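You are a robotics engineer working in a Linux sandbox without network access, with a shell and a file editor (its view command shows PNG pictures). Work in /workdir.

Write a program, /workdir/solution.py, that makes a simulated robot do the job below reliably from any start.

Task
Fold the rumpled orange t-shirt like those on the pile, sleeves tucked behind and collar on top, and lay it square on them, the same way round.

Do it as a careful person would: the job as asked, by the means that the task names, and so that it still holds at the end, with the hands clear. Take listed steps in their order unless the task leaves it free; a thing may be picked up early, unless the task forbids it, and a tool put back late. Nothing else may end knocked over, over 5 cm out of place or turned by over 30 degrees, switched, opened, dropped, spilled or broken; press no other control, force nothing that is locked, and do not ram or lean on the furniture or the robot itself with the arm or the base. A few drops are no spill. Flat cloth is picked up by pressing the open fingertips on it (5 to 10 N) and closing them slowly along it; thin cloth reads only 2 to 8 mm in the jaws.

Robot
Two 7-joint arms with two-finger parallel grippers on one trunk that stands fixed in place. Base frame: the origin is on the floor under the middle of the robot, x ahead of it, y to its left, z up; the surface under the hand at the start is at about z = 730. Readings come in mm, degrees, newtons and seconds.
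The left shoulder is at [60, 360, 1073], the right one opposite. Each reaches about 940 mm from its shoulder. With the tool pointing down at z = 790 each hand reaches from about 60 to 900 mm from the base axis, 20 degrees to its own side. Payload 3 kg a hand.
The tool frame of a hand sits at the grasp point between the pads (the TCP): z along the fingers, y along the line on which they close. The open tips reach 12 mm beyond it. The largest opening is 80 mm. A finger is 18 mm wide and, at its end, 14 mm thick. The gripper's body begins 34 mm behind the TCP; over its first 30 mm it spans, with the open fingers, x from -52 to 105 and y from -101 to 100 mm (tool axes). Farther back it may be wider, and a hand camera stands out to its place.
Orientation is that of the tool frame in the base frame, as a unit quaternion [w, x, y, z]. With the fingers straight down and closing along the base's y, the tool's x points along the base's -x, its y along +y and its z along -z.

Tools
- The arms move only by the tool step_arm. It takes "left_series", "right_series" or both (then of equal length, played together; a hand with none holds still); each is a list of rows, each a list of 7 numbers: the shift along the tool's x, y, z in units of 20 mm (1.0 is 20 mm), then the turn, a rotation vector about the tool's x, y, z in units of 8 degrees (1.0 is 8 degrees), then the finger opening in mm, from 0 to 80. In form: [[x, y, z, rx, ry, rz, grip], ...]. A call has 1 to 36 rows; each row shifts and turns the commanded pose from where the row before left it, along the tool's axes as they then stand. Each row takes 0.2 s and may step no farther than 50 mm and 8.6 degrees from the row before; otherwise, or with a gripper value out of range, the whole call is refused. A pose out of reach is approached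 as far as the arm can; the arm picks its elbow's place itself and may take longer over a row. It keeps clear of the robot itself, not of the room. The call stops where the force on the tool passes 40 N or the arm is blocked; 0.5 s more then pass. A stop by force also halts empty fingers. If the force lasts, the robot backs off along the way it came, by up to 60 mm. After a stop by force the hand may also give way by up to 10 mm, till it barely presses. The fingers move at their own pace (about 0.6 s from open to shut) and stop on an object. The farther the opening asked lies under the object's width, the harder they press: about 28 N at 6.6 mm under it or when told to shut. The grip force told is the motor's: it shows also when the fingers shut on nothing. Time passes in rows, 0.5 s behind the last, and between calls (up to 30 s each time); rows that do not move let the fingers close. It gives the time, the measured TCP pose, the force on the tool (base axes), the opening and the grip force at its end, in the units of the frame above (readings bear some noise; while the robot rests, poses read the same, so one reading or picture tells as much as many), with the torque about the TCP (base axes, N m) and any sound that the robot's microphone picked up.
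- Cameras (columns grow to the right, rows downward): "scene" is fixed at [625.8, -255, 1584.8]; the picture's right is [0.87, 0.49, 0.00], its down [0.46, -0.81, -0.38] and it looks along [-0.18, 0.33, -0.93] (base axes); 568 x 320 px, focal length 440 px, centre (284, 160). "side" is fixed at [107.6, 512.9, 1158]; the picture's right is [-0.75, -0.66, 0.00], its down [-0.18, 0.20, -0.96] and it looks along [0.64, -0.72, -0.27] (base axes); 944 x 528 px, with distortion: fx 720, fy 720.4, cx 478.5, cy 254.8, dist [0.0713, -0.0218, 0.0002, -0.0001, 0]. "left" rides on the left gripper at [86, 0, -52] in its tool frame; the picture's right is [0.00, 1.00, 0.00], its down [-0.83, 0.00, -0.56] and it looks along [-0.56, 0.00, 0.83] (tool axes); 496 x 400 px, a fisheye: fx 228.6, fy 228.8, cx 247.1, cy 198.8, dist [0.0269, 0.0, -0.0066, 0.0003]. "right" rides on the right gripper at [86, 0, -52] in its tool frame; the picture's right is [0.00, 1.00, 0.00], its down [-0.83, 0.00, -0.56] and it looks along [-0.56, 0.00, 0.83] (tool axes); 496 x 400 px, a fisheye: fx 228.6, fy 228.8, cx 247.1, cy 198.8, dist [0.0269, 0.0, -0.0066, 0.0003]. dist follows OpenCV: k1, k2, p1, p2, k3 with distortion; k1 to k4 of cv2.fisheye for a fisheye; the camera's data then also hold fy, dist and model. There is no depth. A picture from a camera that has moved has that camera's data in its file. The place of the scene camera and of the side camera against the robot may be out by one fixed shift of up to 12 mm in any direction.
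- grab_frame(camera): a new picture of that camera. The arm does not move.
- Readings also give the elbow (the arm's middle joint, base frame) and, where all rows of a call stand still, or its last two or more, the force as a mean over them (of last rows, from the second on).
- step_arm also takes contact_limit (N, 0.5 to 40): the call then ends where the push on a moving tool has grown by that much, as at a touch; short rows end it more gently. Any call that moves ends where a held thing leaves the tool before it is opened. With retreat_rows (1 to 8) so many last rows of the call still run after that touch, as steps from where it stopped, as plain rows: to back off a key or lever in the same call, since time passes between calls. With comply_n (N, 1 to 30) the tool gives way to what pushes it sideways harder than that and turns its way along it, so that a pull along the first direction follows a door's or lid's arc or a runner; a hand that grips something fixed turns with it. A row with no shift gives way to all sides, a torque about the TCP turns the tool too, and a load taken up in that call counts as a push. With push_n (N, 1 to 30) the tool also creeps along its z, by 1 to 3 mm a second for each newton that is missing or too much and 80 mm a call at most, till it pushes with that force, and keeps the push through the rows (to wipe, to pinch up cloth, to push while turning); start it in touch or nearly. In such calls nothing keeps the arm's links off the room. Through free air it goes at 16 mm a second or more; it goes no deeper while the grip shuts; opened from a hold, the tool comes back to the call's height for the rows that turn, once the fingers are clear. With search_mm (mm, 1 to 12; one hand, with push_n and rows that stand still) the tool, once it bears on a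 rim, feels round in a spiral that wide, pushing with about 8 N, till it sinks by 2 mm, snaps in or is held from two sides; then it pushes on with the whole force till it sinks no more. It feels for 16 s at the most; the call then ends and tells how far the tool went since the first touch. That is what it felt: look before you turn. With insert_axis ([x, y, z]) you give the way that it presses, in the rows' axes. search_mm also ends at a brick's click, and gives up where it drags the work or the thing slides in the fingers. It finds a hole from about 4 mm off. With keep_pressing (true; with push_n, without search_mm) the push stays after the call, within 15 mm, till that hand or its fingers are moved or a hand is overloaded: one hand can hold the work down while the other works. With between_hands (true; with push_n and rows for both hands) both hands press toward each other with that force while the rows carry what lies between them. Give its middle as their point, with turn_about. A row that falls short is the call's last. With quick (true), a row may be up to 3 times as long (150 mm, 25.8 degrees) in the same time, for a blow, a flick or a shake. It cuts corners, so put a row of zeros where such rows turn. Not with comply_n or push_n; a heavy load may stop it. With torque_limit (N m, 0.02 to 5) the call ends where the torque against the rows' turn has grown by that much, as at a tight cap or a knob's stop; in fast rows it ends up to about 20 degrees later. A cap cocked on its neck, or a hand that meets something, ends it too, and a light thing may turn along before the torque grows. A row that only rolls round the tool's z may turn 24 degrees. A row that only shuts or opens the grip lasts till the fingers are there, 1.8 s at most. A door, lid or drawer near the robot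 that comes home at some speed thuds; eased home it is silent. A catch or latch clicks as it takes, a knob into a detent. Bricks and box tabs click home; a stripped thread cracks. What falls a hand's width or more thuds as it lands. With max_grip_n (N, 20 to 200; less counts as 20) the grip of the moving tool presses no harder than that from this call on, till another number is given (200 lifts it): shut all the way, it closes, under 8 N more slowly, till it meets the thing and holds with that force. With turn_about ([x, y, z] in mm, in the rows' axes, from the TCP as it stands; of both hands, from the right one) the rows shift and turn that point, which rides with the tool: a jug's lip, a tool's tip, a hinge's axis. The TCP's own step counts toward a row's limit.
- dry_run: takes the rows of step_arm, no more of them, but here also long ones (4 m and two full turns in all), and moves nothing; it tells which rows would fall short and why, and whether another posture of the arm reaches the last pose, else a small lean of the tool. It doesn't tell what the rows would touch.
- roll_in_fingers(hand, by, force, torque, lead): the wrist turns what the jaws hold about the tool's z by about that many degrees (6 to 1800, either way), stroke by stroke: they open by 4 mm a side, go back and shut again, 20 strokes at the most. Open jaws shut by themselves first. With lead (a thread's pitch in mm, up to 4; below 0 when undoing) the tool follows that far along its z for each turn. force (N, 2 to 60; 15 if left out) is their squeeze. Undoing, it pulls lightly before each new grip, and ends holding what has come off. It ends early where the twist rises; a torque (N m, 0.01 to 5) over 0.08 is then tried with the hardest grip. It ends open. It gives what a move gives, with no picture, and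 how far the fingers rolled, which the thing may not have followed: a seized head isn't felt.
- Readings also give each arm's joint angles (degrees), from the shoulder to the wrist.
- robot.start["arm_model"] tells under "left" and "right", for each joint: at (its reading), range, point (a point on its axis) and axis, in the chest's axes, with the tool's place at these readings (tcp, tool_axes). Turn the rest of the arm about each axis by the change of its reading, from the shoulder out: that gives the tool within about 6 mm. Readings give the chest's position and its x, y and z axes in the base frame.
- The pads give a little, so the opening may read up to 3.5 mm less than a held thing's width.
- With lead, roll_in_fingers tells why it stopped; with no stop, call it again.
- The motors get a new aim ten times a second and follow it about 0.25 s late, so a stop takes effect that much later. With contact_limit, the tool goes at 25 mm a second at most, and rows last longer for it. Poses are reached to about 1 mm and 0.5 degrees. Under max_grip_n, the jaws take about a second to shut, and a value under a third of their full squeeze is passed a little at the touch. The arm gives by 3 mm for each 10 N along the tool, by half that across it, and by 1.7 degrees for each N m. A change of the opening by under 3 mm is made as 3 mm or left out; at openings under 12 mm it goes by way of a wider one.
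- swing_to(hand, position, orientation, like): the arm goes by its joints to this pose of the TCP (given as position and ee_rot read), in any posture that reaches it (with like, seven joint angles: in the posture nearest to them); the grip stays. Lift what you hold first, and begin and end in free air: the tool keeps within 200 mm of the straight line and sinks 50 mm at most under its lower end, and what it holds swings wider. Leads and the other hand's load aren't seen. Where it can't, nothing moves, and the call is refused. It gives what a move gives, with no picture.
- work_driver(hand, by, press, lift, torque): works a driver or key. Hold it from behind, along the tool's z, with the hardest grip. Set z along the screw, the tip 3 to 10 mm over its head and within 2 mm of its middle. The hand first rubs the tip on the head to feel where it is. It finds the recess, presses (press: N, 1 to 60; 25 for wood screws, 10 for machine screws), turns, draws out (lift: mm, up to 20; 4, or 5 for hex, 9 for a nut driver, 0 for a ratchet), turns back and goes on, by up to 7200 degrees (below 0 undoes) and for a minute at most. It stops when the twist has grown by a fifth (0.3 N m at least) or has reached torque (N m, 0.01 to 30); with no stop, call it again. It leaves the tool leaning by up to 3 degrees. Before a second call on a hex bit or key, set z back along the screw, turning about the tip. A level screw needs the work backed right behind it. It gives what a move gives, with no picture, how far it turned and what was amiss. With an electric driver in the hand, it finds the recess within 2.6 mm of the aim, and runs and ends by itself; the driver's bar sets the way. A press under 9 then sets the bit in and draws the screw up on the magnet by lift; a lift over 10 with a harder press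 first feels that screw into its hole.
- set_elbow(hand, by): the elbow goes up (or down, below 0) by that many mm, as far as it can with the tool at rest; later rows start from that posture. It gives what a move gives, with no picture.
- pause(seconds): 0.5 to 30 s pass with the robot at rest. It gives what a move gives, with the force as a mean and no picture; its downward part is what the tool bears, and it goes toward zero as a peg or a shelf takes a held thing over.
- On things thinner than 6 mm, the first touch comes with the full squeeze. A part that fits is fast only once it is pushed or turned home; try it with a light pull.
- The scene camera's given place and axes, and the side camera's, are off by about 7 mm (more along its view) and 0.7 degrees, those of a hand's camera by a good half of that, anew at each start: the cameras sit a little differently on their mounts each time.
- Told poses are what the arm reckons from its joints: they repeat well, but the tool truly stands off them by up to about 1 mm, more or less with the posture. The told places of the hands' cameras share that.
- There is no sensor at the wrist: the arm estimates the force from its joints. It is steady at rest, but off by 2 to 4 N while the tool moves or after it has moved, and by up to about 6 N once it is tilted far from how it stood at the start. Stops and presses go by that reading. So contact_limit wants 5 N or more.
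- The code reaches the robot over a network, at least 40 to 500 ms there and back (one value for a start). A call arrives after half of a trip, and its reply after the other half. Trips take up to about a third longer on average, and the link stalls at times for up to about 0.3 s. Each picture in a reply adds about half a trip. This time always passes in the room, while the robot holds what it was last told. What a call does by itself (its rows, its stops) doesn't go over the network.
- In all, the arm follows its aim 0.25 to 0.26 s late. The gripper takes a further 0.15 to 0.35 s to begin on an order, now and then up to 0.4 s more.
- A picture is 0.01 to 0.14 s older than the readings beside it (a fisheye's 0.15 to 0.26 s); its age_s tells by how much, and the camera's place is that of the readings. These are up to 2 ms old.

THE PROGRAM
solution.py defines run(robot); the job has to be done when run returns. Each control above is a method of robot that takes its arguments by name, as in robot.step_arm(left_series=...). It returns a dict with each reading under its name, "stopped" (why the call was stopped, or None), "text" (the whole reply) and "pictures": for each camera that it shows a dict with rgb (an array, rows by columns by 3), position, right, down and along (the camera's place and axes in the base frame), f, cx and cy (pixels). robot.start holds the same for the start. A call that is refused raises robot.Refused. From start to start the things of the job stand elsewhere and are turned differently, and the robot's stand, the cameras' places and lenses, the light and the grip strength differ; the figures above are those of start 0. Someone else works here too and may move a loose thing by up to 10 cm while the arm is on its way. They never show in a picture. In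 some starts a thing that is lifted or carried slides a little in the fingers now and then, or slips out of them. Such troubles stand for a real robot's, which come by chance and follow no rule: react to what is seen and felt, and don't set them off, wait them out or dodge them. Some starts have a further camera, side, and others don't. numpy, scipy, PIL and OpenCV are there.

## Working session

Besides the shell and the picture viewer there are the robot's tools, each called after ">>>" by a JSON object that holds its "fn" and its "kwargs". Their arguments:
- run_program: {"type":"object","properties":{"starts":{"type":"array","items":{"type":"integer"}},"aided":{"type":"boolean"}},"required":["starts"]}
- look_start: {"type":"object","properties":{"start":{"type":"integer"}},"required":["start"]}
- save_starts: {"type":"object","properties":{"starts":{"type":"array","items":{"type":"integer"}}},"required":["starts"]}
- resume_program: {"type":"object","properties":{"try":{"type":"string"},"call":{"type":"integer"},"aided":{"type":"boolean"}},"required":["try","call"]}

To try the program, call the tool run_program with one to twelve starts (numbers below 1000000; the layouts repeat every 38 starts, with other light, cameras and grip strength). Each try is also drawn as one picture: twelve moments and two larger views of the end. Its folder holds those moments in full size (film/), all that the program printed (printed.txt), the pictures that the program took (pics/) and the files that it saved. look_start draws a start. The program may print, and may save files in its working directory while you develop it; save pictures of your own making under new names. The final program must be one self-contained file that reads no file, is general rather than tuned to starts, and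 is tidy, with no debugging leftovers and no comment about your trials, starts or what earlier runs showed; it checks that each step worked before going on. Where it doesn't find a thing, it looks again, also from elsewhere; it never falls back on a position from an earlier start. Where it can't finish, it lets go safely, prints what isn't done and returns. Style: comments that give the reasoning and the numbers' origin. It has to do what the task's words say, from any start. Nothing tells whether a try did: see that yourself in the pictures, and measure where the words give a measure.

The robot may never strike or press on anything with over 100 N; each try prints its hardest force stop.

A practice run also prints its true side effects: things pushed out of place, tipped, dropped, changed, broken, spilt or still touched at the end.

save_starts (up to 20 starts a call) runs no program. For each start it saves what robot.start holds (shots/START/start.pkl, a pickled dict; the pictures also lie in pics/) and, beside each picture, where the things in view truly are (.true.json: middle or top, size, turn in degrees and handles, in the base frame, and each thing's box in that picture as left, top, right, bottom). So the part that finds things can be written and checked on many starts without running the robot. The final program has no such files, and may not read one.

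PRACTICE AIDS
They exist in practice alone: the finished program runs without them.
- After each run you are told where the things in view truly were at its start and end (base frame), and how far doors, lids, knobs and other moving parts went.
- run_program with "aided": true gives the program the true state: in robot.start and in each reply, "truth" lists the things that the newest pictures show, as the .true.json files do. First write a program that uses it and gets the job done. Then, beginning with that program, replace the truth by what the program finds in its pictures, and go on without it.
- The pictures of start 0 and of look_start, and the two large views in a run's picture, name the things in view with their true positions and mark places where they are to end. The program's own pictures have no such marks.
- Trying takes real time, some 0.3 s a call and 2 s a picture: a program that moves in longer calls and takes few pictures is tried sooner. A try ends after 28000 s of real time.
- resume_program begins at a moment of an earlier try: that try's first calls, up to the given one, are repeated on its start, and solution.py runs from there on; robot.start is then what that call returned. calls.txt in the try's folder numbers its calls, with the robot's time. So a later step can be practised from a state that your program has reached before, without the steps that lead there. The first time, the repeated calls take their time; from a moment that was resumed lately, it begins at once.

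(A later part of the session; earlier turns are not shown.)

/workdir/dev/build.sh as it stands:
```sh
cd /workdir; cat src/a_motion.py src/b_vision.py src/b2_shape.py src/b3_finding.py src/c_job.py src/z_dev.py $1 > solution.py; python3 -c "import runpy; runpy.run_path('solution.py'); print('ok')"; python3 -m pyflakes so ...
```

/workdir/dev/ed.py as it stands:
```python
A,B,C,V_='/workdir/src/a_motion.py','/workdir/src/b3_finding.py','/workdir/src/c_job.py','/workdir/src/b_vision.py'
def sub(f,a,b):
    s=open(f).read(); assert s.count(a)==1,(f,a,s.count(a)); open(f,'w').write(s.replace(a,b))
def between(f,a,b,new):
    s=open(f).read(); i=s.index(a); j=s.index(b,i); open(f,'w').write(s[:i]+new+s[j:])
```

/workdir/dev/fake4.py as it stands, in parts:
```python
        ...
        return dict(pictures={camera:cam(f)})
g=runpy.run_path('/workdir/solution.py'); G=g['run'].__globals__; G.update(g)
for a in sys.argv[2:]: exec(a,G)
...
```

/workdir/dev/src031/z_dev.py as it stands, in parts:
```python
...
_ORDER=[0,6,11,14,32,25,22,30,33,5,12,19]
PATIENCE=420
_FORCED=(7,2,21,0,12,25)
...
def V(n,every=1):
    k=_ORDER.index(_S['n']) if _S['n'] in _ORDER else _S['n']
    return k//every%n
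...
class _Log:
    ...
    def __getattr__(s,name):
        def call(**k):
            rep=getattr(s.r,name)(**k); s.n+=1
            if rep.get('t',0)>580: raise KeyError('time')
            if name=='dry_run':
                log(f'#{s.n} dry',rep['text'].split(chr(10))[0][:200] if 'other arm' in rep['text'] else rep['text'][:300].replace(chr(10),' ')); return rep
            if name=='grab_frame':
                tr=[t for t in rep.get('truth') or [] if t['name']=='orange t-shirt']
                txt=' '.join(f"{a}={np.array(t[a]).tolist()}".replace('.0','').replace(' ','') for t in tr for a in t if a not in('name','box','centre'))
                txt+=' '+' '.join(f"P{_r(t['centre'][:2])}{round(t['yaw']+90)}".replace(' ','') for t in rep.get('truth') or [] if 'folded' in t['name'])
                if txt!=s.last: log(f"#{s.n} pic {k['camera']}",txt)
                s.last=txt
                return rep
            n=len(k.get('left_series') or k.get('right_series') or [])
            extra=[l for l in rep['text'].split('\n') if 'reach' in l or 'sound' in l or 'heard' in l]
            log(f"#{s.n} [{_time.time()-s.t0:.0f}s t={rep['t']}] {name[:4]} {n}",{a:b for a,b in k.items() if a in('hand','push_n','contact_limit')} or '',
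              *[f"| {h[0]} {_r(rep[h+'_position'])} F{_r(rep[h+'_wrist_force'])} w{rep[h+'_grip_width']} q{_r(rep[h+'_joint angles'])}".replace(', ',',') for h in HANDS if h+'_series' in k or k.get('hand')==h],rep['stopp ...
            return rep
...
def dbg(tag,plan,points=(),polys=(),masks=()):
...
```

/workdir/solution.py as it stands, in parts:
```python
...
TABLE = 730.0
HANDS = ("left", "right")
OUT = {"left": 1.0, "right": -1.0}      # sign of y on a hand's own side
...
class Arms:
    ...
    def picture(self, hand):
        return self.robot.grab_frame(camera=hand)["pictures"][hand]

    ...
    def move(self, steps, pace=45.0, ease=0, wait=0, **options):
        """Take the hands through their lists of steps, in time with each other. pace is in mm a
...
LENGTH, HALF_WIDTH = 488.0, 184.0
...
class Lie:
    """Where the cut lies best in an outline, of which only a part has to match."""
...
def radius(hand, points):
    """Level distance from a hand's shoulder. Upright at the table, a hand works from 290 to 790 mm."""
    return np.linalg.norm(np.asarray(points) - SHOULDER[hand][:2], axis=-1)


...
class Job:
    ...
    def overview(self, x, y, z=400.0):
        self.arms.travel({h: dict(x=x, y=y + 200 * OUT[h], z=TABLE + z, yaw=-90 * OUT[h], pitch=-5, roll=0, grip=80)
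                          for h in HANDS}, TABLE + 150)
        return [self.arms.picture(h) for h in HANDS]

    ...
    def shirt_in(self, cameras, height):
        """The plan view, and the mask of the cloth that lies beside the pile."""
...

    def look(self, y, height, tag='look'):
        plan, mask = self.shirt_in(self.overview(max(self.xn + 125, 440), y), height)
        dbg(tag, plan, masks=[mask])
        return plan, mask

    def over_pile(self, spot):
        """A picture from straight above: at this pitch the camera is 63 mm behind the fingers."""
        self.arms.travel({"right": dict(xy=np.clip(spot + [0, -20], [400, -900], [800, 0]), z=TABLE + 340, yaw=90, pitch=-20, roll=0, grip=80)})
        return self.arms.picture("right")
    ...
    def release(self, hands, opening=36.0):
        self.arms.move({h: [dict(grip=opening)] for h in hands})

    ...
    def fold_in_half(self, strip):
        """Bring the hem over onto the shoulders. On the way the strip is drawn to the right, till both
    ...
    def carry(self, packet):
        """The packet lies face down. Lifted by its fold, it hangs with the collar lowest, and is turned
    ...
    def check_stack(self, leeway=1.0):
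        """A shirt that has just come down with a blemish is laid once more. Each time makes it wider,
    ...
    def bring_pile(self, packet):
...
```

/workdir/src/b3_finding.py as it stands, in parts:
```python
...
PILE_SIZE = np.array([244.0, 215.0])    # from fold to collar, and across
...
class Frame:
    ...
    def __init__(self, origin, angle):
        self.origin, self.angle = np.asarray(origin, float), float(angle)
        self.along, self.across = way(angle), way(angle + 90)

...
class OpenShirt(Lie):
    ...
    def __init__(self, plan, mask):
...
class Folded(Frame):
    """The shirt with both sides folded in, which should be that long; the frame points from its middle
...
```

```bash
        arms = self.arms
        x = max(self.near + 220, 450)
        first = self.yc + 130 if hand == "left" else min(self.yc + 130, across_reach(x, 800))
        last = min(first, max(first - 280, self.pile.leftmost() + 100))
        free = dict(x=x, y=first, z=TABLE + 520, yaw=-90 * OUT[hand], pitch=0, roll=0)
        arms.travel({hand: free}, TABLE + 420, upright=False)
        arms.move({hand: [dict(z=TABLE + 400), dict(y=last, z=TABLE + 70)]}, ease=2)
        self.release([hand], 60)
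        arms.move({hand: [dict(z=TABLE + 250)]})

    def let_go(self):
        """After a mishap: one hand puts down whatever is still held, and both end open and clear."""
        keeper = next((h for h in HANDS if self.arms.holds(h)), None)
        for hand in sorted(HANDS, key=lambda h: h == keeper):
            for step in [self.set_aside] * (hand == keeper) + [lambda h: self.release([h], 60), self.park]:
                with contextlib.suppress(Trouble):
                    step(hand)

    # ------------------------------------------------------------ opening the shirt

    def tip_of(self, shirt, toward):
        """The tip of the outline that stands out most in that direction, among those the left hand gets at."""
        rim = outline(shirt)
        spokes = rim - points_of(shirt).mean(0)
        barred = (rim[:, 0] > self.x_limit + 20) | (radius("left", rim) > 840)
        return rim[np.argmax(spokes @ toward + np.linalg.norm(spokes, axis=1) - 1000 * barred)]

    def find_shirt(self):
        """The shirt's mask and its leftmost tip. From the pile, or from beyond the left hand's reach,
        the right hand fetches it first; its narrow pinch takes the top layer only, so the folds drop out."""
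        for _ in range(3):
            shirt = self.survey()
            if shirt is None:
                spot = self.pile.place(60, 0)       # just below the collar
            else:
                tip = self.tip_of(shirt, [0, 2])
                if radius("left", tip) < 840:
                    return shirt, tip
                spot = points_of(shirt).mean(0)
            self.park("left")
            # 18 rows of feeling take the fingers from the pile's top down to the table, if need be.
            self.pinch({"right": stance("right", spot, 45, PILE_TOP)}, 32, PILE_TOP + 10, feel=18)
            self.set_aside("right")
        raise Trouble("the shirt does not show")

    def draw_out(self, tip, shirt):
        """The left hand lifts the shirt by a tip, so that the corner farthest from it hangs lowest, and
        lays that corner out on the table. Gives the corner, the cloth's mask and the corner's level
        distance from the hand: about 400 mm if the shirt hangs by its diagonal, and 0 if nothing lies."""
        arms = self.arms
        direction = tip_direction(shirt, tip)
        spot = tip - 20 * direction
        by_basket = spot[0] > self.x_limit - 70 and spot[1] > 60        # the basket stands on the left
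        self.park("right")
        self.pinch({"left": shy_stance(spot, 0.0) if by_basket
                    else stance("left", spot, wrap(heading(direction), -70, 180))})
        # The diagonal is 570 mm long, so at 600 the shirt hangs free. It comes down beside the pile.
        x, y = max(self.near + 180, 450), max(self.pile.leftmost() + 70, -150)
        arms.move({"left": [dict(xy=(tip + points_of(shirt).mean(0)) / 2, z=TABLE + 250, pitch=0),
                            dict(x=x, y=y, z=TABLE + 600, yaw=0)]}, ease=2, wait=2)
        # Going aside faster than it sinks, the hand keeps the cloth stretched and drags the corner straight.
        arms.move({"left": [dict(y=y + aside, z=TABLE + z) for aside, z in ((20, 560), (190, 495), (480, 290))],
                   "right": [{}, {}, dict(x=x, y=y + 60, z=TABLE + 330, yaw=90, pitch=-15)]}, ease=2)
        try:
            plan, shirt = self.shirt_in([arms.picture("right")], 4)
        except Trouble:
            return tip, shirt, 0.0
        # Within 150 mm of the hand the cloth is in the air. More than 408 mm only come of it being seen there.
        rim = outline(shirt)
        distances = np.linalg.norm(rim - arms.at("left")[:2], axis=1) * (rim[:, 1] < y + 330)
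        log('tail', rim[np.argmax(distances)], round(distances.max()))
        dbg('tail', plan, [rim[np.argmax(distances)]], masks=[shirt])
        return rim[np.argmax(distances)], shirt, min(distances.max(), 408)

    def lay_diagonal(self, tail, shirt, span):
        """The right hand takes the tail too, both lay the shirt down toward the robot, and the left
        one lets go to look at it."""
        arms = self.arms
        direction = tip_direction(shirt, tail)
        self.pinch({"right": stance("right", tail - 22 * direction, wrap(heading(direction) + 90, 0, 180))})
        # The left hand is 290 mm up, so the cloth between the hands is at least 92 mm longer than the span.
        xn, y, half = self.xn, self.yc + 20, (span + 92) / 2
        x0 = min(xn + 380, 890)
        arms.move({"left": [dict(z=TABLE + 400), dict(x=x0, y=y + half, yaw=-90)],
                   "right": [dict(z=TABLE + 200, pitch=0), dict(x=x0, y=y - half, z=TABLE + 400, yaw=0)]},
                  ease=2, wait=2)
        arms.move({h: [dict(x=x0 - 110, z=TABLE + 335), dict(x=xn + 10, z=TABLE + 70)] for h in HANDS}, ease=2)
        arms.move({"left": [dict(y=y + half - 15, z=TABLE + 35)], "right": [dict(z=TABLE + 50)]})
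        self.release(["left"], 50)
        arms.travel({"left": dict(x=max(xn + 170, 450), y=y + 90, z=TABLE + 400, pitch=-10, grip=80)}, TABLE + 150)
        plan, shirt = self.shirt_in([arms.picture("left")], 6)
        lie = Lie(shirt)
        log('diagonal', round(lie.score), round(lie.angle))
        dbg('diag', plan, [lie.place(52, 120)], polys=[CUT @ turned(lie.angle).T + lie.origin])
        return lie

    def open_up(self, shirt, tip):
        """Get a sleeve's tip into the left hand and the hem's corner opposite into the right one. Those
        two lie farthest apart, so going from lowest point to lowest point ends at them. Then the left
        hand changes to the shoulder on the corner's side."""
        arms = self.arms
        for _ in range(8):
            tail, shirt, span = self.draw_out(tip, shirt)
            both = span > 230           # room for the right hand beside the hanging cloth
            if both:
                lie = self.lay_diagonal(tail, shirt, span)
                # The diagonal runs at 45 degrees to the shirt's middle line; the other way round it is at +135.
                if span > 360 and lie.score > 400 and abs(wrap(lie.angle + 135)) < 25:
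                    self.pinch({"left": stance("left", lie.place(52, 120), wrap(lie.angle, -90, 180))})
                    self.hang_and_lay(span, 52, corner=True)        # that side is about as long as the span
                    return
            else:
                arms.move({"left": [dict(y=arms.aim["left"][1] + 120, z=TABLE + 60)]}, ease=2)
            self.release([h for h in HANDS if arms.aim[h][6] == 0], 50)
            _, shirt = self.look(self.yc, 6, 'again')
            # What hung lowest lies farthest from the robot if two hands laid it down, else rightmost.
            tip = self.tip_of(shirt, [1, 0] if both else [0, -2])
        raise Trouble("the shirt does not open")

    def hang_and_lay(self, span, top, corner=False):
        """Hang the shirt by one side and lay it down toward the robot. The hands are span apart, the left
        one that far below the collar. With corner, the right one holds the hem's very corner."""
        arms, xn = self.arms, self.xn
        y = {"left": self.yc + LENGTH / 2 - top, "right": self.yc + LENGTH / 2 - top - span}
        # The sleeve hangs 395 mm low; it is dragged a little, which straightens it.
        x0 = {h: min(xn + 465, 60 + np.sqrt(890 ** 2 - (y[h] - SHOULDER[h][1]) ** 2)) for h in HANDS}
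        rise, pitch = {"left": 0, "right": 25 * corner}, {"left": 0, "right": 30 * corner}
@@HANG@@

    def turn_over(self, line, top):
        """Hanging by its far side, the shirt drops its pleats. It comes down on its other face, with
        what lay beyond the pinches folded on top."""
        along = line["left"] - line["right"]
        stances = {h: stance(h, line[h], wrap(heading(along), -90 * OUT[h], 180)) for h in HANDS}
        stances["right"]["roll"] = 3 * np.sign(along @ way(stances["right"]["yaw"] + 90))

        def act():
            # The hem is open, so the right hand has to take both its layers; the shoulder's are sewn together.
            self.pinch({h: dict(stances[h], grip=g) for h, g in zip(HANDS, (36, 44))}, least=(1.2, 3.15))
            self.hang_and_lay(np.linalg.norm(along) + 4, top)

        self.arms.perform(act)

    # ------------------------------------------------------------ folding

    def fold_near_side(self):
        """Turn the shirt over till it lies smooth and face down, its near side folded onto its back.
        The cloth sags between the hands, so the fold forms inside of the pinches: by 19 mm at the
        shoulder and 32 at the hem. About half of the hem's error is the camera's, and is taken off next time."""
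        out_hem = NEAR_FOLD + 32
        for turns in range(7):
            shirt = OpenShirt(*self.look(self.yc, 4, 'lie'))
            if turns:
                if shirt.half_folded:
                    return shirt
                if shirt.length < 465:      # an end is folded under, which hanging by a side does not undo
                    break
                out_hem -= np.clip(0.45 * shirt.off[2], -5, 5)
            line = shirt.line(NEAR_FOLD + 19, out_hem)
            self.turn_over(line, shirt.local(line["left"])[0])
        raise Trouble("the shirt does not come to lie smooth")

    def fold_far_side(self, shirt):
        """Take the far sleeve and hem corner, and mirror them in a line alongside the near fold."""
        arms, edge = self.arms, shirt.fold
        inside = max(10, shirt.sleeve[0] - self.x_limit)
        spots = {"left": shirt.sleeve - inside * shirt.out + 3 * shirt.along,
                 "right": shirt.corner - 18 * (shirt.along + shirt.out)}
        steps = {}
        # The hem is to end a little narrower than the shoulders, which have to hide it. The hands stop short
        # by the cloth that the pinch and the bend use up, on an arc that is low enough to keep the flap slack.
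        for h, lift, width, used in (("left", 80, WIDTH + 6, 44 + 1.8 * inside), ("right", 40, WIDTH - 9, 36)):
            along, across = edge.local(spots[h])
            end = 2 * width - across + used
            steps[h] = [dict(xy=edge.place(along, across + k * (end - across)), z=TABLE + z, pitch=0)
                        for k, z in ((0.12, 15 + 0.6 * lift), (0.5, 15 + lift), (0.88, 22 + 0.5 * lift), (1, 25))]
            log('far', h, round(along), round(across), round(end), round(inside))

        def act():
            self.pinch({"left": shy_stance(spots["left"], edge.angle + 90),
                        "right": stance("right", spots["right"], edge.angle + 180)}, 36)
            arms.move(steps, pace=20, ease=1)
            self.release(HANDS, 30)
            arms.move({h: [dict(z=TABLE + 85)] for h in HANDS}, pace=20)

        arms.perform(act)

    def fold_in_half(self, strip):
        """Bring the hem over onto the shoulders. On the way the strip is drawn to the right, till both
        hands reach those. Gives the y of the packet."""
        arms, angle = self.arms, strip.angle - 180
        opening = 58                    # wide enough to gather the flaps' layers too
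        half = np.clip(strip.widths[0] / 2 - 22, 78, 90)        # the grippers' bodies keep them 156 mm apart
        start, skew = far_end(strip.mask, strip, half)
        start += opening / 2 - 10
        collar = min(strip.length / 2, self.y_limit + 45 - strip.origin[1])
        top = collar - 352              # from here, 227 mm up, the stretched strip has its collar in that place
        log('half collar', strip.place(collar, 0).round(), 'drawn', round(strip.length / 2 - collar), 'skew', round(skew))

        def at(s, z, roll=0, face=0):
            """The hem's skew lies ahead before the fold (face 1), upright in it, and behind after it."""
            return abreast(strip.place(s, 0), TABLE + z, angle, roll, half, face * skew, (face == 0) * skew)

        def act():
            self.pinch_abreast(at(start, 17, -5, 1), opening, TABLE + 4)
            self.follow([at(start + 0.35 * (top - start), 150, 0, 1), at(top, 227), at(collar - 195, 180)],
                        pace=25, ease=2)
            end = collar
            if arms.script is None:     # halfway over, the cameras show how far the collar was really drawn
                plan, mask = self.shirt_in([arms.picture(h) for h in HANDS], 6)
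                end = max(strip.local(edge_point(mask, strip.place(collar - 120, t), strip.along))[0]
                          for t in range(-70, 71, 7))
                dbg('hem', plan, [strip.place(end, 0)], masks=[mask])
                log('half seen', round(end - collar))
                if abs(end - collar) > 90:
                    raise Trouble("the collar is not where it was drawn to")
            land = end - opening + 9    # the cloth that was gathered in the pinches lies beyond them
            self.follow([at(end - 150, 160), at(land - 25, 85, 8, -1), at(land, 38, 14, -1)], pace=22, ease=2)
            self.release(HANDS, 60)
            # The open fingers brush that cloth out toward the collar.
            self.follow([at(land + 10, 42, 0, -1), at(land + 60, 38, 0, -1)], pace=15)
            self.part()

        arms.perform(act, elbow=0.5)
        return strip.place(collar, 0)[1] - PILE_SIZE[0] / 2

    # ------------------------------------------------------------ laying it on the pile

    def carry(self, packet):
        """The packet lies face down. Lifted by its fold, it hangs with the collar lowest, and is turned
        and brought over the pile's far edge."""
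        angle = packet.angle - 180
        pile = Frame(self.pile.place(0, -2), self.pile.angle)   # the left hand leans more, and pinches farther in
        half = packet.widths[0] / 2 - 14                        # at the corners, or they would droop
        start, skew = far_end(packet.mask, packet, half)
        free = packet.length / 2 - start - 38                   # the pinches gather the first 38 mm
        log('variant carry', 'half', round(half), 'free', round(free), 'skew', round(skew))
        lifted, over, turn = packet.place(start + 44, 0), pile.place(124, 0), wrap(pile.angle - angle)

        def hanging(middle, z, facing):
            return abreast(middle, z + free, facing, 0, half + 1, 0, skew)

        def act():
            self.pinch_abreast(abreast(packet.place(start + 14, 0), TABLE + 17, angle, -6, half, skew), 48, TABLE + 8)
            self.follow([hanging(lifted, TABLE + 40, angle)]
                        + [hanging(lifted + k * (over - lifted), PILE_TOP + 45, angle + k * turn)
                           for k in np.linspace(0, 1, 7)], pace=30, ease=2, wait=4)
            self.lay_down(pile, free, half + 1, skew)

        self.carried = self.fresh = True
        self.arms.perform(act, elbow=0.5)

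    def lay_down(self, pile, free, half, skew):
        """The collar comes down at the pile's far edge, and the hands draw the fold to its near edge.
        Free is the length that hangs below the fingers, and skew how much more of it under the left hand."""
        end = 97 - free                 # the collar is dragged 25 mm from where it touches, and so lies flat

        def at(s, z, roll, hanging=0):
            return abreast(pile.place(s, 0), PILE_TOP + z, pile.angle, roll, half, (hanging - 1) * skew, hanging * skew)

        self.follow([at(124, free + 22, 0, 1), at(end + 14, 44, 12), at(end, 33, 14)], pace=20, ease=1)
        self.release(HANDS, 60)
        self.stacked = self.arms.script is None
        # The pinches leave ridges standing; the open fingers roll them out over the fold.
        self.follow([at(end - 10, 48, 0), at(end - 60, 39, 0)], pace=15)
        self.part()

    def lay_again(self, stack):
        """Lift the shirt by the corners of its fold, so that it hangs smooth, and lay it down anew."""
        pile = self.pile
        right, left = (side_line(stack.mask, pile, sign, [-90, 70]) for sign in (-1, 1))
        # On one side the outline is the pile's own, so it shows only half of how far the shoulders are off.
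        fold, shoulders = (left + right) / 2 + [0, stack.neck[1] / 2]
        own = Frame(pile.place(0, fold + 0.45 * (shoulders - fold)), pile.angle + heading([200, shoulders - fold]))
        half = (left - right)[0] / 2 - 15
        start, skew = far_end(stack.mask, own, half)
        start = max(start, -128)        # over the pile's edge there is nothing to press the cloth on
        free = stack.neck[0] + 12 - start - 45      # to the collar's tips, less what the pinches gather
        log('variant again half', round(half), 'mid', round(fold), round(shoulders), 'start', round(start), 'free', round(free), 'skew', round(skew))

        def act():
            grip = abreast(own.place(start + 16, 0), PILE_TOP + 17, own.angle, 0, half, skew)
            self.pinch_abreast(grip, 48, PILE_TOP, least=2.5, feel=4)
            self.follow([abreast(pile.place(s, 0), PILE_TOP + z, pile.angle, 0, half + 1, 0, -skew)
                         for s, z in ((start + 66, 150), (70, free + 20), (124, free + 45))], pace=25, ease=2, wait=4)
            self.lay_down(pile, free, half + 1, -skew)

        self.arms.perform(act, elbow=0.5)

    def look_at_stack(self):
        self.park("left")
        cameras = [self.over_pile(spot) for spot in (self.pile.origin, self.pile.place(60, 105) + [0, 83])]
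        dbg('end', Plan(cameras[:1], TABLE + 62), polys=[self.pile.box()])
        dbg('side', Plan(cameras[1:], TABLE + 56), polys=[self.pile.box()])
        return Stack(cameras, self.pile)

    def check_stack(self, leeway=1.0):
        """A shirt that has just come down with a blemish is laid once more. Each time makes it wider,
        so after that only unfolding it helps."""
        fresh, self.fresh, self.stacked = self.fresh, False, False
        stack = self.look_at_stack()
        if fresh and stack.blemished:
            self.lay_again(stack)
            self.stacked = False
            stack = self.look_at_stack()
        if stack.share > leeway:
            raise Trouble("the shirt is not neat: " + stack.fault)
        self.stacked = True

    # ------------------------------------------------------------ sliding the pile

    def stroke(self, pile, side, distance, tilt):
        """A shove from the side that lies that many degrees round from the pile's collar: the better
        hand for it, the mm of reach that it lacks, its first and last place, and the pile after it.
        The fingertips pass just over the table, so as to take both shirts along; at a corner, where
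        they push on two sides, at the height of the lower one's middle."""
        outward = way(pile.angle + side)
        touch = pile.origin + outward * (SIDES[side][0] + TIP * np.sin(np.radians(tilt)))
        height = TABLE + TIP + (12 if side % 90 else 2.5 + tilt / 15)
        places = np.column_stack([touch + np.outer([30, -distance], outward), [height] * 2])
        fingers = attitude(heading(-outward), tilt, 0.0)[:, 2]
        lack = {h: -ease_of_reach(h, places, fingers).min() for h in HANDS}
        # Farther over than 200 mm, or less near the robot, the left forearm meets the trunk.
        lack["left"] += 1 + max(np.max(-places[:, 1] - np.minimum(0.8 * places[:, 0], 200)), 0)
        # A lean makes up for 50 mm; leaning more, the hand's body meets the pile.
        lack = {h: lack[h] + 5 * max(lack[h] - 50, 0) for h in HANDS}
        hand = min(lack, key=lack.get)
        return hand, lack[hand], places, Frame(pile.origin - distance * outward, pile.angle)

    def after(self, legs):
        return Frame(self.pile.origin - sum(d * way(self.pile.angle + side) for side, d in legs), self.pile.angle)

    def route(self, choices, fault, tilt):
        """The cheapest of those lists of shoves; fault rates where the pile ends, in mm. A mm of that
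        costs as much as 20 of sliding, and a mm out of reach or too near the table's edge as much as 10."""
        best = (np.inf, None)
        rated = ((20 * fault(self.after(legs)) + sum(d + 70 for _, d in legs), legs) for legs in choices)
        for cost, legs in sorted(rated):
            if cost >= best[0]:
                break
            pile = self.pile
            for leg in legs:
                _, lack, _, pile = self.stroke(pile, *leg, tilt)
                cost += 10 * (lack + max(self.near + 70 - pile.origin[0], 0))
            best = min(best, (cost, legs))
        log('route', round(best[0]), best[1])
        return best[1]

    def shove(self, side, distance, tilt=0.0):
        """Slide the pile with both open fingertips; a corner goes between them. Gives where the pile
        should be then. It turns to lie against both, so the hand steers it toward its old heading."""
        arms = self.arms
        hand, lack, (first, last), after = self.stroke(self.pile, side, distance, tilt)
        log('shove', side, round(distance), hand, round(lack), first.round())
        push = unit(last - first)[:2]
        steer = np.clip(self.home.angle - self.pile.angle, -5, 5)
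        yaw = wrap(heading(push), -45 * OUT[hand], 180) - SIDES[side][1] + steer
        above = dict(xy=first[:2], z=TABLE + 200, yaw=yaw, pitch=tilt * np.sign(way(yaw) @ push), roll=0, grip=80)

        def act():
            arms.move({hand: [above, dict(z=TABLE + 75)]}, pace=30, ease=1)
            arms.move({hand: [dict(z=first[2])]}, pace=10)
            arms.move({hand: [dict(xy=last[:2])]}, pace=12, ease=1)
            arms.move({hand: [dict(xy=last[:2] - 25 * push, z=last[2] + 10), dict(z=TABLE + 200)]})

        if hand == "left":
            self.park("right")
        try:
            arms.perform(act, [hand])
        except Trouble:
            log('shove trouble', arms.now['stopped'])
            # The hand backs off; the next picture shows how far the pile got.
            arms.move({hand: [dict(xy=arms.at(hand)[:2] - 15 * push, z=arms.at(hand)[2] + 15), dict(z=TABLE + 200)]})
        if hand == "left":
            self.park("left")
        return after.origin

    def way_in(self, packet_y):
        """The shoves that slide the pile as little as is needed for both hands to work over it."""
        shoves = [(side, d) for side in SIDES for d in range(40, 300, 20)]
        choices = [[]] + [[a] for a in shoves] + [[a, b] for a in shoves for b in shoves if a[0] != b[0]]

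        def fault(pile):
            left, right = pile.place(-90, 80), pile.place(-90, -85)     # where the hands let go
            along, across = pile.local(self.pile.origin)
            back = max(radius("right", pile.place(-160, t)) for t in (0, across)) if along > 18 else np.inf
            front = radius("right", pile.place(160, 0)) if along < -18 else 0.0
            missing = [radius("left", pile.place(124, 89)) - 910,       # the left hand reaches the far corner
                       295 - radius("right", right),                    # the right one the near corner,
                       335 - back, front - 690,                         # and, leaning, the side for the way back
                       (left - right) @ unit(SHOULDER["right"][:2] - right) - 95,   # the left is not in its way
                       pile.leftmost() + 80 - packet_y,                 # a hand fits between pile and packet
                       self.near + 100 - pile.origin[0]]                # the pile stays on the table
            slack = 15.0 * np.any(pile.origin != self.pile.origin)      # a shove is good to about that
            return np.sum(np.maximum(np.add(missing, slack), 0))

        return self.route(choices, fault, 0.0)

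    def bring_pile(self, packet):
        self.park("left")
        self.locate_pile(self.pile.origin)
        for _ in range(4):
            legs = self.way_in(points_of(packet.mask)[:, 1].min())
            if not legs:
                return
            self.home = self.home or self.pile
            self.locate_pile(self.shove(*legs[0]))

    def return_pile(self):
        """Slide the pile back to within 18 mm of where it stood; 50 are allowed. The fingers lean by
        15 degrees, so that they pass under what hangs over its edge."""
        if self.home is None:
            return

        def fault(pile):
            return max(np.linalg.norm(pile.origin - self.home.origin) - 18, 0)

        self.park("left")
        seen = self.stack_outline(self.pile.origin)
        bias, twist = self.pile.origin - seen.origin, self.pile.angle - seen.angle
        for _ in range(7):
            along, across = self.pile.local(self.home.origin)
            log('return', round(along), round(across), round(self.pile.angle - self.home.angle, 1))
            a, b = (180 if along > 0 else 0, abs(along)), (90 if across < 0 else -90, abs(across))
            legs = self.route([[], [a], [b], [a, b], [b, a]], fault, 15.0)
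            if not legs:
                break
            self.pile = Frame(self.shove(*legs[0], 15.0), self.pile.angle)
            seen = self.stack_outline(self.pile.origin)
            self.pile = Frame(seen.origin + bias, seen.angle + twist)
        if np.linalg.norm(self.pile.origin - self.home.origin) > 40:
            raise Trouble("the pile does not slide back to its place")
        self.home = None

    # ------------------------------------------------------------ all of it

    def work(self):
        if not self.stacked:
            shirt, tip = self.find_shirt()
            if self.home is not None and self.pile.origin[1] > self.home.origin[1]:
                self.return_pile()      # it stands where the open shirt needs the room
                shirt, tip = self.find_shirt()
            self.open_up(shirt, tip)
            self.fold_far_side(self.fold_near_side())
            # The folds take up a little of the shirt's length.
            y = self.fold_in_half(Folded(self.look(self.yc, 12, 'strip')[1], LENGTH - 14))
            self.bring_pile(Folded(self.look(y, 12, 'packet')[1], PILE_SIZE[0] - 2))
            self.carry(Folded(self.look(y, 12, 'packet')[1], PILE_SIZE[0] - 2))
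        self.check_stack()
        if self.home is not None:
            self.return_pile()
            self.check_stack(1.3)       # the pile's place is known less well now


ATTEMPTS = 12
PATIENCE = 2400.0                       # s after which no attempt is begun; a whole one takes 300 to 600


def run(robot):
    job = Job(robot)
    for _ in range(ATTEMPTS):
        try:
            job.work()
            print("The shirt lies folded on the pile.")
            return
        except (Trouble, ValueError) as trouble:        # the latter from an outline so odd that a fit has no points
            log('TROUBLE', trouble, [f.name for f in _tb.extract_tb(trouble.__traceback__)])
            print("Setback:", trouble)
            job.let_go()
        if job.arms.now["t"] > PATIENCE:
            break
    with contextlib.suppress(Trouble):
        job.return_pile()
    if not job.stacked:
        print("Not done: the shirt does not lie folded on the pile.")
    if job.home is not None:
        print("Not done: the pile is not back in its place.")
E
sed -n 268,277p dev/src031/c_job.py; grep -n "roll = " dev/src031/c_job.py; grep -n "Folded(Frame)" -A8 src/b3_finding.py
```

```text
        # The sleeve hangs 395 mm low; it is dragged a little, which straightens it.
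        x0 = {h: min(xn + 465, 60 + np.sqrt(890 ** 2 - (y[h] - SHOULDER[h][1]) ** 2)) for h in HANDS}
        rise, pitch = {"left": 0, "right": 25 * corner}, {"left": 0, "right": 30 * corner}
        roll = {h: np.clip((radius(h, [xn, y[h]]) - 310) / 5, 0, 0 if corner else 20) * OUT[h] for h in HANDS}
        arms.move({h: [dict(z=T + 130), dict(x=x0[h] - 130, y=y[h], z=T + 415 + rise[h], yaw=-90 * OUT[h], pitch=pitch[h]),
                       dict(x=x0[h])] for h in HANDS}, ease=2, wait=3)
        arms.move({h: [dict(x=x0[h] - 10, z=T + 395 + rise[h]), dict(x=xn + 45, z=T + 50 + rise[h] / 2, pitch=pitch[h] / 2),
                       dict(x=xn + 8 - rise[h] / 2, z=T + 28, roll=roll[h], pitch=0)] for h in HANDS}, ease=2)
        self.release(HANDS)

271:        roll = {h: np.clip((radius(h, [xn, y[h]]) - 310) / 5, 0, 0 if corner else 20) * OUT[h] for h in HANDS}
126:class Folded(Frame):
127-    """The shirt with both sides folded in, which should be that long; the frame points from its middle
128-    to the collar, which lies to the left."""
129-
130-    def __init__(self, plan, mask, length):
131-        super().__init__(points_of(mask).mean(0), 90)
132-        self.mask = mask
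133-        self.length = np.ptp(self.local(points_of(mask))[:, 0])
134-        stations = np.linspace(25 - self.length / 2, self.length / 2 - 65, 7)   # short of the sloping shoulders
```

```bash
cd /workdir && PYTHONPATH=dev python3 - <<'E'
from ed import *
B3='src/b3_finding.py'
sub(C,'''        rise, pitch = {"left": 0, "right": 25 * corner}, {"left": 0, "right": 30 * corner}
@@HANG@@
''','''        # A corner lies farther out than the shoulder's pinch, so its hand is higher and leans along the cloth.
        rise, pitch = {"left": 0, "right": 25 * corner}, {"left": 0, "right": 30 * corner}
        # In the end the fingers point over the shirt, as far as the inner reach allows, so that the flap falls on it.
        roll = {h: np.clip((radius(h, [xn, y[h]]) - 310) / 5, 0, 0 if corner else 20) * OUT[h] for h in HANDS}
        arms.move({h: [dict(z=TABLE + 130),
                       dict(x=x0[h] - 130, y=y[h], z=TABLE + 415 + rise[h], yaw=-90 * OUT[h], pitch=pitch[h]),
                       dict(x=x0[h])] for h in HANDS}, ease=2, wait=3)
        arms.move({h: [dict(x=x0[h] - 10, z=TABLE + 395 + rise[h]),
                       dict(x=xn + 45, z=TABLE + 50 + rise[h] / 2, pitch=pitch[h] / 2),
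                       dict(x=xn + 8 - rise[h] / 2, z=TABLE + 28, roll=roll[h], pitch=0)] for h in HANDS}, ease=2)
        self.release(HANDS)
''')
sub(C,'''        dbg(tag, plan, masks=[mask])
        return mask
''','''        dbg(tag, plan, masks=[mask])
        return plan, mask

    def folded(self, y, length):
        return Folded(self.look(y, 12, 'packet')[1], length)
''')
between(C,'            # The folds take up a little','        self.check_stack()\n        if self.home','''            y = self.fold_in_half(self.folded(self.yc, LENGTH - 14))    # the folded hem lies a little short
            self.bring_pile(self.folded(y, PILE_SIZE[0] - 2))
            self.carry(self.folded(y, PILE_SIZE[0] - 2))
''')
sub(B3,'def __init__(self, plan, mask, length):','def __init__(self, mask, length):')
sub(C,'''            return max(np.linalg.norm(pile.origin - self.home.origin) - 18, 0)
''','''            distance = np.linalg.norm(pile.origin - self.home.origin)
            return max(distance - 18, 0) + 5 * max(distance - 35, 0)
''')
z='src/z_dev.py'
s=open(z).read()
a=s.index('PATIENCE=420'); b=s.index('def V(')
s=s[:a]+s[b:]
s=s.replace("            if rep.get('t',0)>580: raise KeyError('time')\n","")
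open(z,'w').write(s)
E
cat > dev/final.py <<'E'
"build the final solution.py: the sources without the development lines"
import re
s=''.join(open(f'/workdir/src/{n}.py').read() for n in ('a_motion','b_vision','b2_shape','b3_finding','c_job'))
s=re.sub(r"(?m)^ *(log|dbg|snap)\(.*\n",'',s)
s=s.replace('''    def look(self, y, height, tag='look'):
        plan, mask = self.shirt_in(self.overview(max(self.xn + 125, 440), y), height)
        return plan, mask
''','''    def look(self, y, height):
        return self.shirt_in(self.overview(max(self.xn + 125, 440), y), height)
''')
s=re.sub(r", '(again|lie|packet|strip)'\)",')',s)
s=s.replace('''            plan, shirt = self.shirt_in([arms.picture("right")], 4)''','''            _, shirt = self.shirt_in([arms.picture("right")], 4)''')
s=s.replace('''        plan, shirt = self.shirt_in([arms.picture("left")], 6)
        lie = Lie(shirt)
        return lie
''','''        return Lie(self.shirt_in([arms.picture("left")], 6)[1])
''')
s=s.replace('plan, mask = self.shirt_in([arms.picture(h) for h in HANDS], 6)','_, mask = self.shirt_in([arms.picture(h) for h in HANDS], 6)')
s=s.replace('hand, lack, (first, last), after = self.stroke','hand, _, (first, last), after = self.stroke')
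open('/workdir/solution.py','w').write(s)
E
sh dev/build.sh; python3 dev/routes.py > /tmp/r2.txt; diff <(sed 's/ [0-9.]*s$//' /tmp/r1.txt) <(sed 's/ [0-9.]*s$//' /tmp/r2.txt); python3 dev/fake4.py 031_start35 "ATTEMPTS=1" | cut -c1-170; cp solution.py dev/solution_dev.py; python3 dev/final.py; python3 -m pyflakes solution.py; awk 'length>120{print FILENAME": "FNR": "length}' solution.py; wc -l solution.py; python3 dev/fake4.py 031_start35 "ATTEMPTS=1"; python3 dev/fake4.py 031_start2 "ATTEMPTS=2"
```

```text
ok
The shirt lies folded on the pile.
start 0 /tmp/f
near 339.0 pile [ 674. -271.] -19.9 yc 211 xn 369.0
pinched {'left': 4.0}
tail [508.  26.] 396
pinched {'right': 4.0}
diagonal 700 -137
pinched {'left': 4.0}
lie 582 -82 up False length 502 wedge 98 hem 320 True bow 13 span [ 89.  98. 130.] False
PERFORM turn_over 36 {(0.0, 0.0): inf}
pinched {'left': 4.0, 'right': 4.0}
lie 705 -87 up True length 496 wedge 103 hem 289 True bow 1 span [106. 103. 101.] False
PERFORM turn_over 36 {(0.0, 0.0): inf}
pinched {'left': 4.0, 'right': 4.0}
lie 663 -87 up False length 503 wedge 97 hem 288 True bow 3 span [ 99.  93. 102.] True
far left 123 350 152 10
far right 467 268 178 10
PERFORM fold_far_side 32 {(0.0, 0.0): inf}
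pinched {'left': 4.0, 'right': 4.0}
folded [474. 201.] 93.2 length 480 widths [209, 213, 216, 209, 203, 202, 199]
half collar [468. 309.] drawn 132 skew 3
abreast {'left': ([569.0, -20.0], np.float64(20.0)), 'right': ([404.0, -23.0], np.float64(4.0))}
PERFORM fold_in_half 28 {(0.5, 0.5): inf}
abreast {'left': ([569.0, -20.0], np.float64(20.0)), 'right': ([404.0, -23.0], np.float64(4.0))}
pinched {'left': 4.0, 'right': 4.0}
half seen -1
folded [471. 186.] 98.2 length 252 widths [217, 213, 212, 209, 205, 209, 212]
pile [ 687. -270.] -19.2
route 150 [(0, 80)]
shove 0 80 right 0 [ 833. -321.  744.]
PERFORM shove 35 {(0.0,): inf}
pile [ 605. -250.] -16.0
route 0 []
folded [470. 185.] 98.2 length 251 widths [217, 214, 213, 210, 207, 208, 213]
variant carry half 94 free 209 skew 2
abreast {'left': ([580.0, 90.0], np.float64(20.0)), 'right': ([392.0, 67.0], np.float64(3.0))}
PERFORM carry 19 {(0.5, 0.5): inf}
abreast {'left': ([580.0, 90.0], np.float64(20.0)), 'right': ([392.0, 67.0], np.float64(3.0))}
pinched {'left': 4.0, 'right': 4.0}
stack over [14. 13.] neck [119.  -5.] angle 0.6 [13.6, 6.5, 5.5, 9.2, 0.6, 3.2, 0.0] False 0.59
return 84 3 3.2
route 154 [(180, np.float64(84.17656576405938))]
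shove 180 84 right 0 [ 447. -205.  746.]
PERFORM shove 35 {(0.0,): inf}
return -7 7 3.9
route 0 []
stack over [12. 12.] neck [110.  -5.] angle -1.1 [12.3, 5.0, 5.3, 0.4, 1.1, 3.0, 60.0] False 0.54

solution.py: 365: 121
solution.py: 630: 131
1385 solution.py
The shirt lies folded on the pile.

Setback: the pile does not slide back to its place
Setback: the shirt is not neat: its collar is off the middle
Not done: the shirt does not lie folded on the pile.
Not done: the pile is not back in its place.
python3.13: No module named pyflakes
```

```bash
cd /workdir && python3 - <<'E'
import ast,builtins,re,symtable
src=open('solution.py').read(); t=ast.parse(src)
top={n.name for n in t.body if isinstance(n,(ast.FunctionDef,ast.ClassDef))}
for n in t.body:
    if isinstance(n,ast.Assign):
        top|={x.id for x in ast.walk(n) if isinstance(x,ast.Name) and isinstance(x.ctx,ast.Store)}
    if isinstance(n,(ast.Import,ast.ImportFrom)): top|={(a.asname or a.name) for a in n.names}
def walk(s):
    for sym in s.get_symbols():
        if sym.is_global() and sym.is_referenced() and sym.get_name() not in top and not hasattr(builtins,sym.get_name()): print('undefined',s.get_name(),sym.get_name())
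    for c in s.get_children(): walk(c)
walk(symtable.symtable(src,'s','exec'))
loads={x.id for x in ast.walk(t) if isinstance(x,ast.Name) and isinstance(x.ctx,ast.Load)}
print('unused top',top-loads)
attrs={x.attr for x in ast.walk(t) if isinstance(x,ast.Attribute) and isinstance(x.ctx,ast.Load)}
print('unused attr',{x.attr for x in ast.walk(t) if isinstance(x,ast.Attribute) and isinstance(x.ctx,ast.Store)}-attrs)
for c in t.body:
    if isinstance(c,ast.ClassDef):
        for f in c.body:
            if isinstance(f,ast.FunctionDef) and f.name not in attrs and not f.name.startswith('__'): print('unused method',f.name)
for f in ast.walk(t):
    if isinstance(f,ast.FunctionDef):
        st={x.id for x in ast.walk(f) if isinstance(x,ast.Name) and isinstance(x.ctx,ast.Store)}|{a.arg for a in f.args.args}
        ld={x.id for x in ast.walk(f) if isinstance(x,ast.Name) and isinstance(x.ctx,ast.Load)}
        if st-ld-{'_','self'}: print('unused local',f.name,st-ld)
E
sed -n '365p;630p' solution.py; sed -n 515,700p solution.py
```

```text
unused top set()
unused attr {'cameras'}
        self.colour = np.where(self.seen[..., None], total / np.maximum(weight, 1e-7)[..., None], 1.0).astype(np.float32)
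        wedge = 360 * area(mask & (np.hypot(PLAN_X[:, None] - self.corner[0], PLAN_Y - self.corner[1]) < 100)) / (np.pi * 100 ** 2)
            arms, normals = self.cut @ turned(angle).T, self.cut_normals @ turned(angle).T
            distance, j = self.tree.query(arms + origin)
            matched = np.exp(-(distance / spread) ** 2 / 2) * (np.sum(normals * self.normals[j], 1) > 0.85)
            share = (matched * self.weights)[:, None]
            rows = np.column_stack([normals, (arms[:, 0] * normals[:, 1] - arms[:, 1] * normals[:, 0]) / 200])
            error = np.sum((self.rim[j] - arms - origin) * normals, 1)
            step = np.linalg.solve(rows.T @ (rows * share) + 0.5 * np.eye(3), (rows * share).T @ error)
            origin, angle = origin + step[:2], angle + np.degrees(step[2] / 200)
        # Folds only take cloth inward, so what lies outside the cut speaks against a match.
        spilled = area(self.mask & ~grown(filled(self.cut @ turned(angle).T + origin), 12))
        return 5.0 * np.sum(share) - spilled / 150, wrap(angle), origin

    def place(self, down, out):
        return self.origin + turned(self.angle) @ [down, out]

    def local(self, points):
        return (np.asarray(points) - self.origin) @ turned(self.angle)


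# ---------------------------------------------------------------- finding things

PILE_TOP = TABLE + 41.0                 # measured on the pile of two folded shirts, like its size
PILE_SIZE = np.array([244.0, 215.0])    # from fold to collar, and across
NEAR_FOLD = 98.0                        # from the middle line; a fold made by hanging is full, and widens when laid on
WIDTH = 214.0                           # between the side folds; they spread a little under the upper half


class Frame:
    """Axes of something that lies on the table: along its length, and across to the left of that."""

    def __init__(self, origin, angle):
        self.origin, self.angle = np.asarray(origin, float), float(angle)
        self.along, self.across = way(angle), way(angle + 90)

    def place(self, along, across):
        return self.origin + along * self.along + across * self.across

    def local(self, points):
        return (np.asarray(points) - self.origin) @ turned(self.angle)

    def box(self, size=PILE_SIZE):
        return np.array([self.place(i * size[0] / 2, j * size[1] / 2) for i, j in ((1, 1), (1, -1), (-1, -1), (-1, 1))])

    def leftmost(self):
        return self.box()[:, 1].max()


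def find_edge(cameras):
    """The x of the table's near edge: the last line at which the picture brightens over most of its
    width. Seen from above the table, what lies below hides 17 mm more behind that edge."""
    plan = Plan(cameras, TABLE)
    bare = plan.seen[:-6] & ~plan.orange[:-6] & ~plan.orange[6:]
    rises = np.mean(((plan.light[6:] > 1.07 * plan.light[:-6]) & bare)[:, abs(PLAN_Y) < 250], 1)
    rows = np.nonzero((rises > 0.55) & (PLAN_X[3:-3] < 600))[0]
    return PLAN_X[3 + rows[-1]] - 17 if len(rows) else None


def find_pile(camera, spot=None):
    """The pile by its print, which lies 10 mm under its highest point.
    A shirt that lies open shows a print too, but has more cloth round it."""
    plan = Plan([camera], PILE_TOP - 10)
    piles = [Frame(middle, angle) for middle, angle, misfit in plan.prints() if misfit < 7]

    def crowded(pile):      # the share of cloth in a ring from 25 to 55 mm outside its edges
        ring = filled(pile.box(PILE_SIZE + 110)) & ~filled(pile.box(PILE_SIZE + 50))
        return area(ring & plan.orange) / area(ring)

    # A pile that was seen before may have been moved by 100 mm since, or have gone astray in a shove.
    piles = [p for p in piles if crowded(p) < 0.35 and (spot is None or np.linalg.norm(p.origin - spot) < 200)]
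    return min(piles, key=crowded) if piles else None


def stack_mask(plan, spot):
    """The pile with all that lies on it."""
    stacks = [m for m in plan.garments() if np.linalg.norm(points_of(m).mean(0) - spot) < 200]
    if not stacks:
        raise Trouble("the pile does not show")
    return max(stacks, key=area)


def edge_point(mask, inside, direction):
    """Where a ray from inside a mask leaves it for good."""
    points = inside + np.arange(0.0, 400.0)[:, None] * direction
    cells = np.round((points - [PLAN_X[0], PLAN_Y[0]]) / CELL).astype(int)
    cells = np.clip(cells, 0, np.array(mask.shape) - 1)
    hits = np.nonzero(mask[cells[:, 0], cells[:, 1]])[0]
    if not len(hits):
        raise Trouble("no cloth where it should lie")
    return points[hits[-1]]


def side_line(mask, frame, sign, stations):
    """How far out the cloth reaches on one side of a frame, at each station along it."""
    across = way(frame.angle + 90)
    return np.array([frame.local(edge_point(mask, frame.place(s, 0), sign * across))[1] for s in stations])


class OpenShirt(Lie):
    """The shirt lying open, collar to the left. Its near side is folded over on top, as the hands
    left it; the far side is the one that is pinched next."""

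    def __init__(self, plan, mask):
        super().__init__(mask)
        if self.score < 360 or abs(wrap(self.angle + 90)) > 30:
            raise Trouble("the shirt does not lie open")
        self.face_up = area(opened(~grown(~mask, 10) & ~plan.orange, 3)) > 2500       # a fifth of the print
        self.along, self.out = way(self.angle), way(self.angle + 90)
        self.edge = outline(mask)
        down, self.aside = self.local(self.edge).T
        # The collar's far tip is the highest point round 57 mm out; the hem's corners lie farthest diagonally.
        self.tip = np.argmin(np.where((self.aside > 15) & (self.aside < 105), down, np.inf))
        self.corner, near = (self.edge[np.argmax(self.edge @ (self.along + k * self.out))] for k in (0.8, -0.8))
        self.sleeve = self.edge[np.argmax(self.aside)]
        # With nothing folded under, the hem's corner is square (it reads about 100 degrees) and
        # 502 mm from the collar's tip, and 270 to 320 mm of the hem show.
        wedge = 360 * area(mask & (np.hypot(PLAN_X[:, None] - self.corner[0], PLAN_Y - self.corner[1]) < 100)) / (np.pi * 100 ** 2)
        self.length, hem = np.linalg.norm(self.corner - [self.edge[self.tip], near], axis=1)
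        smooth = self.length > 472 and 88 < wedge < 108 and hem > 245
        stations = np.arange(70.0, 421.0, 50.0)
        fold = np.array([self.aside[abs(down - s) < 5].min(initial=0) for s in stations])
        slope, offset = np.polyfit(stations, fold, 1)
        self.fold = Frame(self.place(0, offset), self.angle + np.degrees(slope))
        bow = abs(fold - offset - slope * stations).max()
        # How far the near fold is off its place, going by the collar, the far sleeve and the hem. The collar
        # may end 25 mm off the middle, and the later steps use up some of that. A sleeve may lie askew.
        marks = [self.edge[self.tip], self.sleeve, self.corner]
        self.off = self.fold.local(marks)[:, 1] - [NECK[1], SLEEVE_TIP[1], HALF_WIDTH] - NEAR_FOLD
        self.half_folded = smooth and not self.face_up and bow < 14 and np.all(abs(self.off) < [16, 50, 19])

    def line(self, out_top, out_hem):
        """Pinch places at the ends of a line down the far side, that far from the middle line at the
        shoulder and at the hem. They are measured off the collar's tip and the hem's corner, as
        pleats may lie between."""
        wanted = np.hypot(np.interp(out_top, HALF_CUT[2:6, 1], HALF_CUT[2:6, 0]) - NECK[0], out_top - NECK[1])
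        miss = abs(np.linalg.norm(self.edge - self.edge[self.tip], axis=1) - wanted)
        top = self.edge[np.argmin(np.where(self.aside > self.aside[self.tip], miss, np.inf))]
        hem = edge_point(self.mask, self.corner - (HALF_WIDTH - 3 - out_hem) * self.out - 100 * self.along, self.along)
        # 16 mm in from the edge, the whole width of a finger (18 mm) is on the cloth.
        return {"left": top + 16 * self.along, "right": hem - 16 * self.along}


class Folded(Frame):
    """The shirt with both sides folded in, which should be that long; the frame points from its middle
    to the collar, which lies to the left."""

    def __init__(self, mask, length):
        super().__init__(points_of(mask).mean(0), 90)
        self.mask = mask
        self.length = np.ptp(self.local(points_of(mask))[:, 0])
        stations = np.linspace(25 - self.length / 2, self.length / 2 - 65, 7)   # short of the sloping shoulders
        for _ in range(2):
            right, left = (side_line(mask, self, sign, stations) for sign in (-1, 1))
            slope, offset = np.polyfit(stations, (right + left) / 2, 1)
            super().__init__(self.place(0, offset), self.angle + np.degrees(slope))
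        # A hundredth of the area is a strip of about 3 mm, so a stray corner does not count as the end.
        end, collar = np.percentile(self.local(points_of(mask))[:, 0], [1.0, 99.9]) - [3, 0]
        super().__init__(self.place((end + collar) / 2, 0), self.angle)
        self.length, self.widths = collar - end, left - right
        # The size may be 25 mm off the pile's in the end, and the width grows by about 8 mm till then.
        if abs(self.length - length) > 22 or abs(self.widths - 207).max() > 29 or abs(self.angle - 90) > 15:
            raise Trouble("the fold came out crooked")


def far_end(mask, frame, half):
    """The end that is away from the collar, between two hands that far from the middle line: its
    place along the frame, and how much farther out it lies at the hand on the frame's right."""
    right, left = (frame.local(edge_point(mask, frame.place(0, t), -frame.along))[0] for t in (-half, half))
    return (left + right) / 2, np.clip((left - right) / 2, -12, 12)


def creases(plan, region):
    """The mm2 of plain cloth that are 6 % lighter or darker than what lies within a finger's width."""
    plain = region & ~grown(~plan.orange | (plan.red > 0.72), 6)
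    fine, coarse = (cv2.GaussianBlur(np.log(plan.light) * plain, (0, 0), blur / CELL)
                    / np.maximum(cv2.GaussianBlur(plain.astype(np.float32), (0, 0), blur / CELL), 1e-3)
                    for blur in (2, 8))
    return area(plain & (abs(fine - coarse) > 0.06))


class Stack:
    """The shirt on the pile, seen from above its right side and above its left one. The top lies
    70 mm over the table, so from one side it would hide what hangs down the other."""

    def __init__(self, cameras, pile):
        self.mask, from_left = (stack_mask(Plan([camera], PILE_TOP + 15), pile.origin) for camera in cameras)
        left_half = filled(Frame(pile.place(0, 200), pile.angle).box([600, 400]))
```

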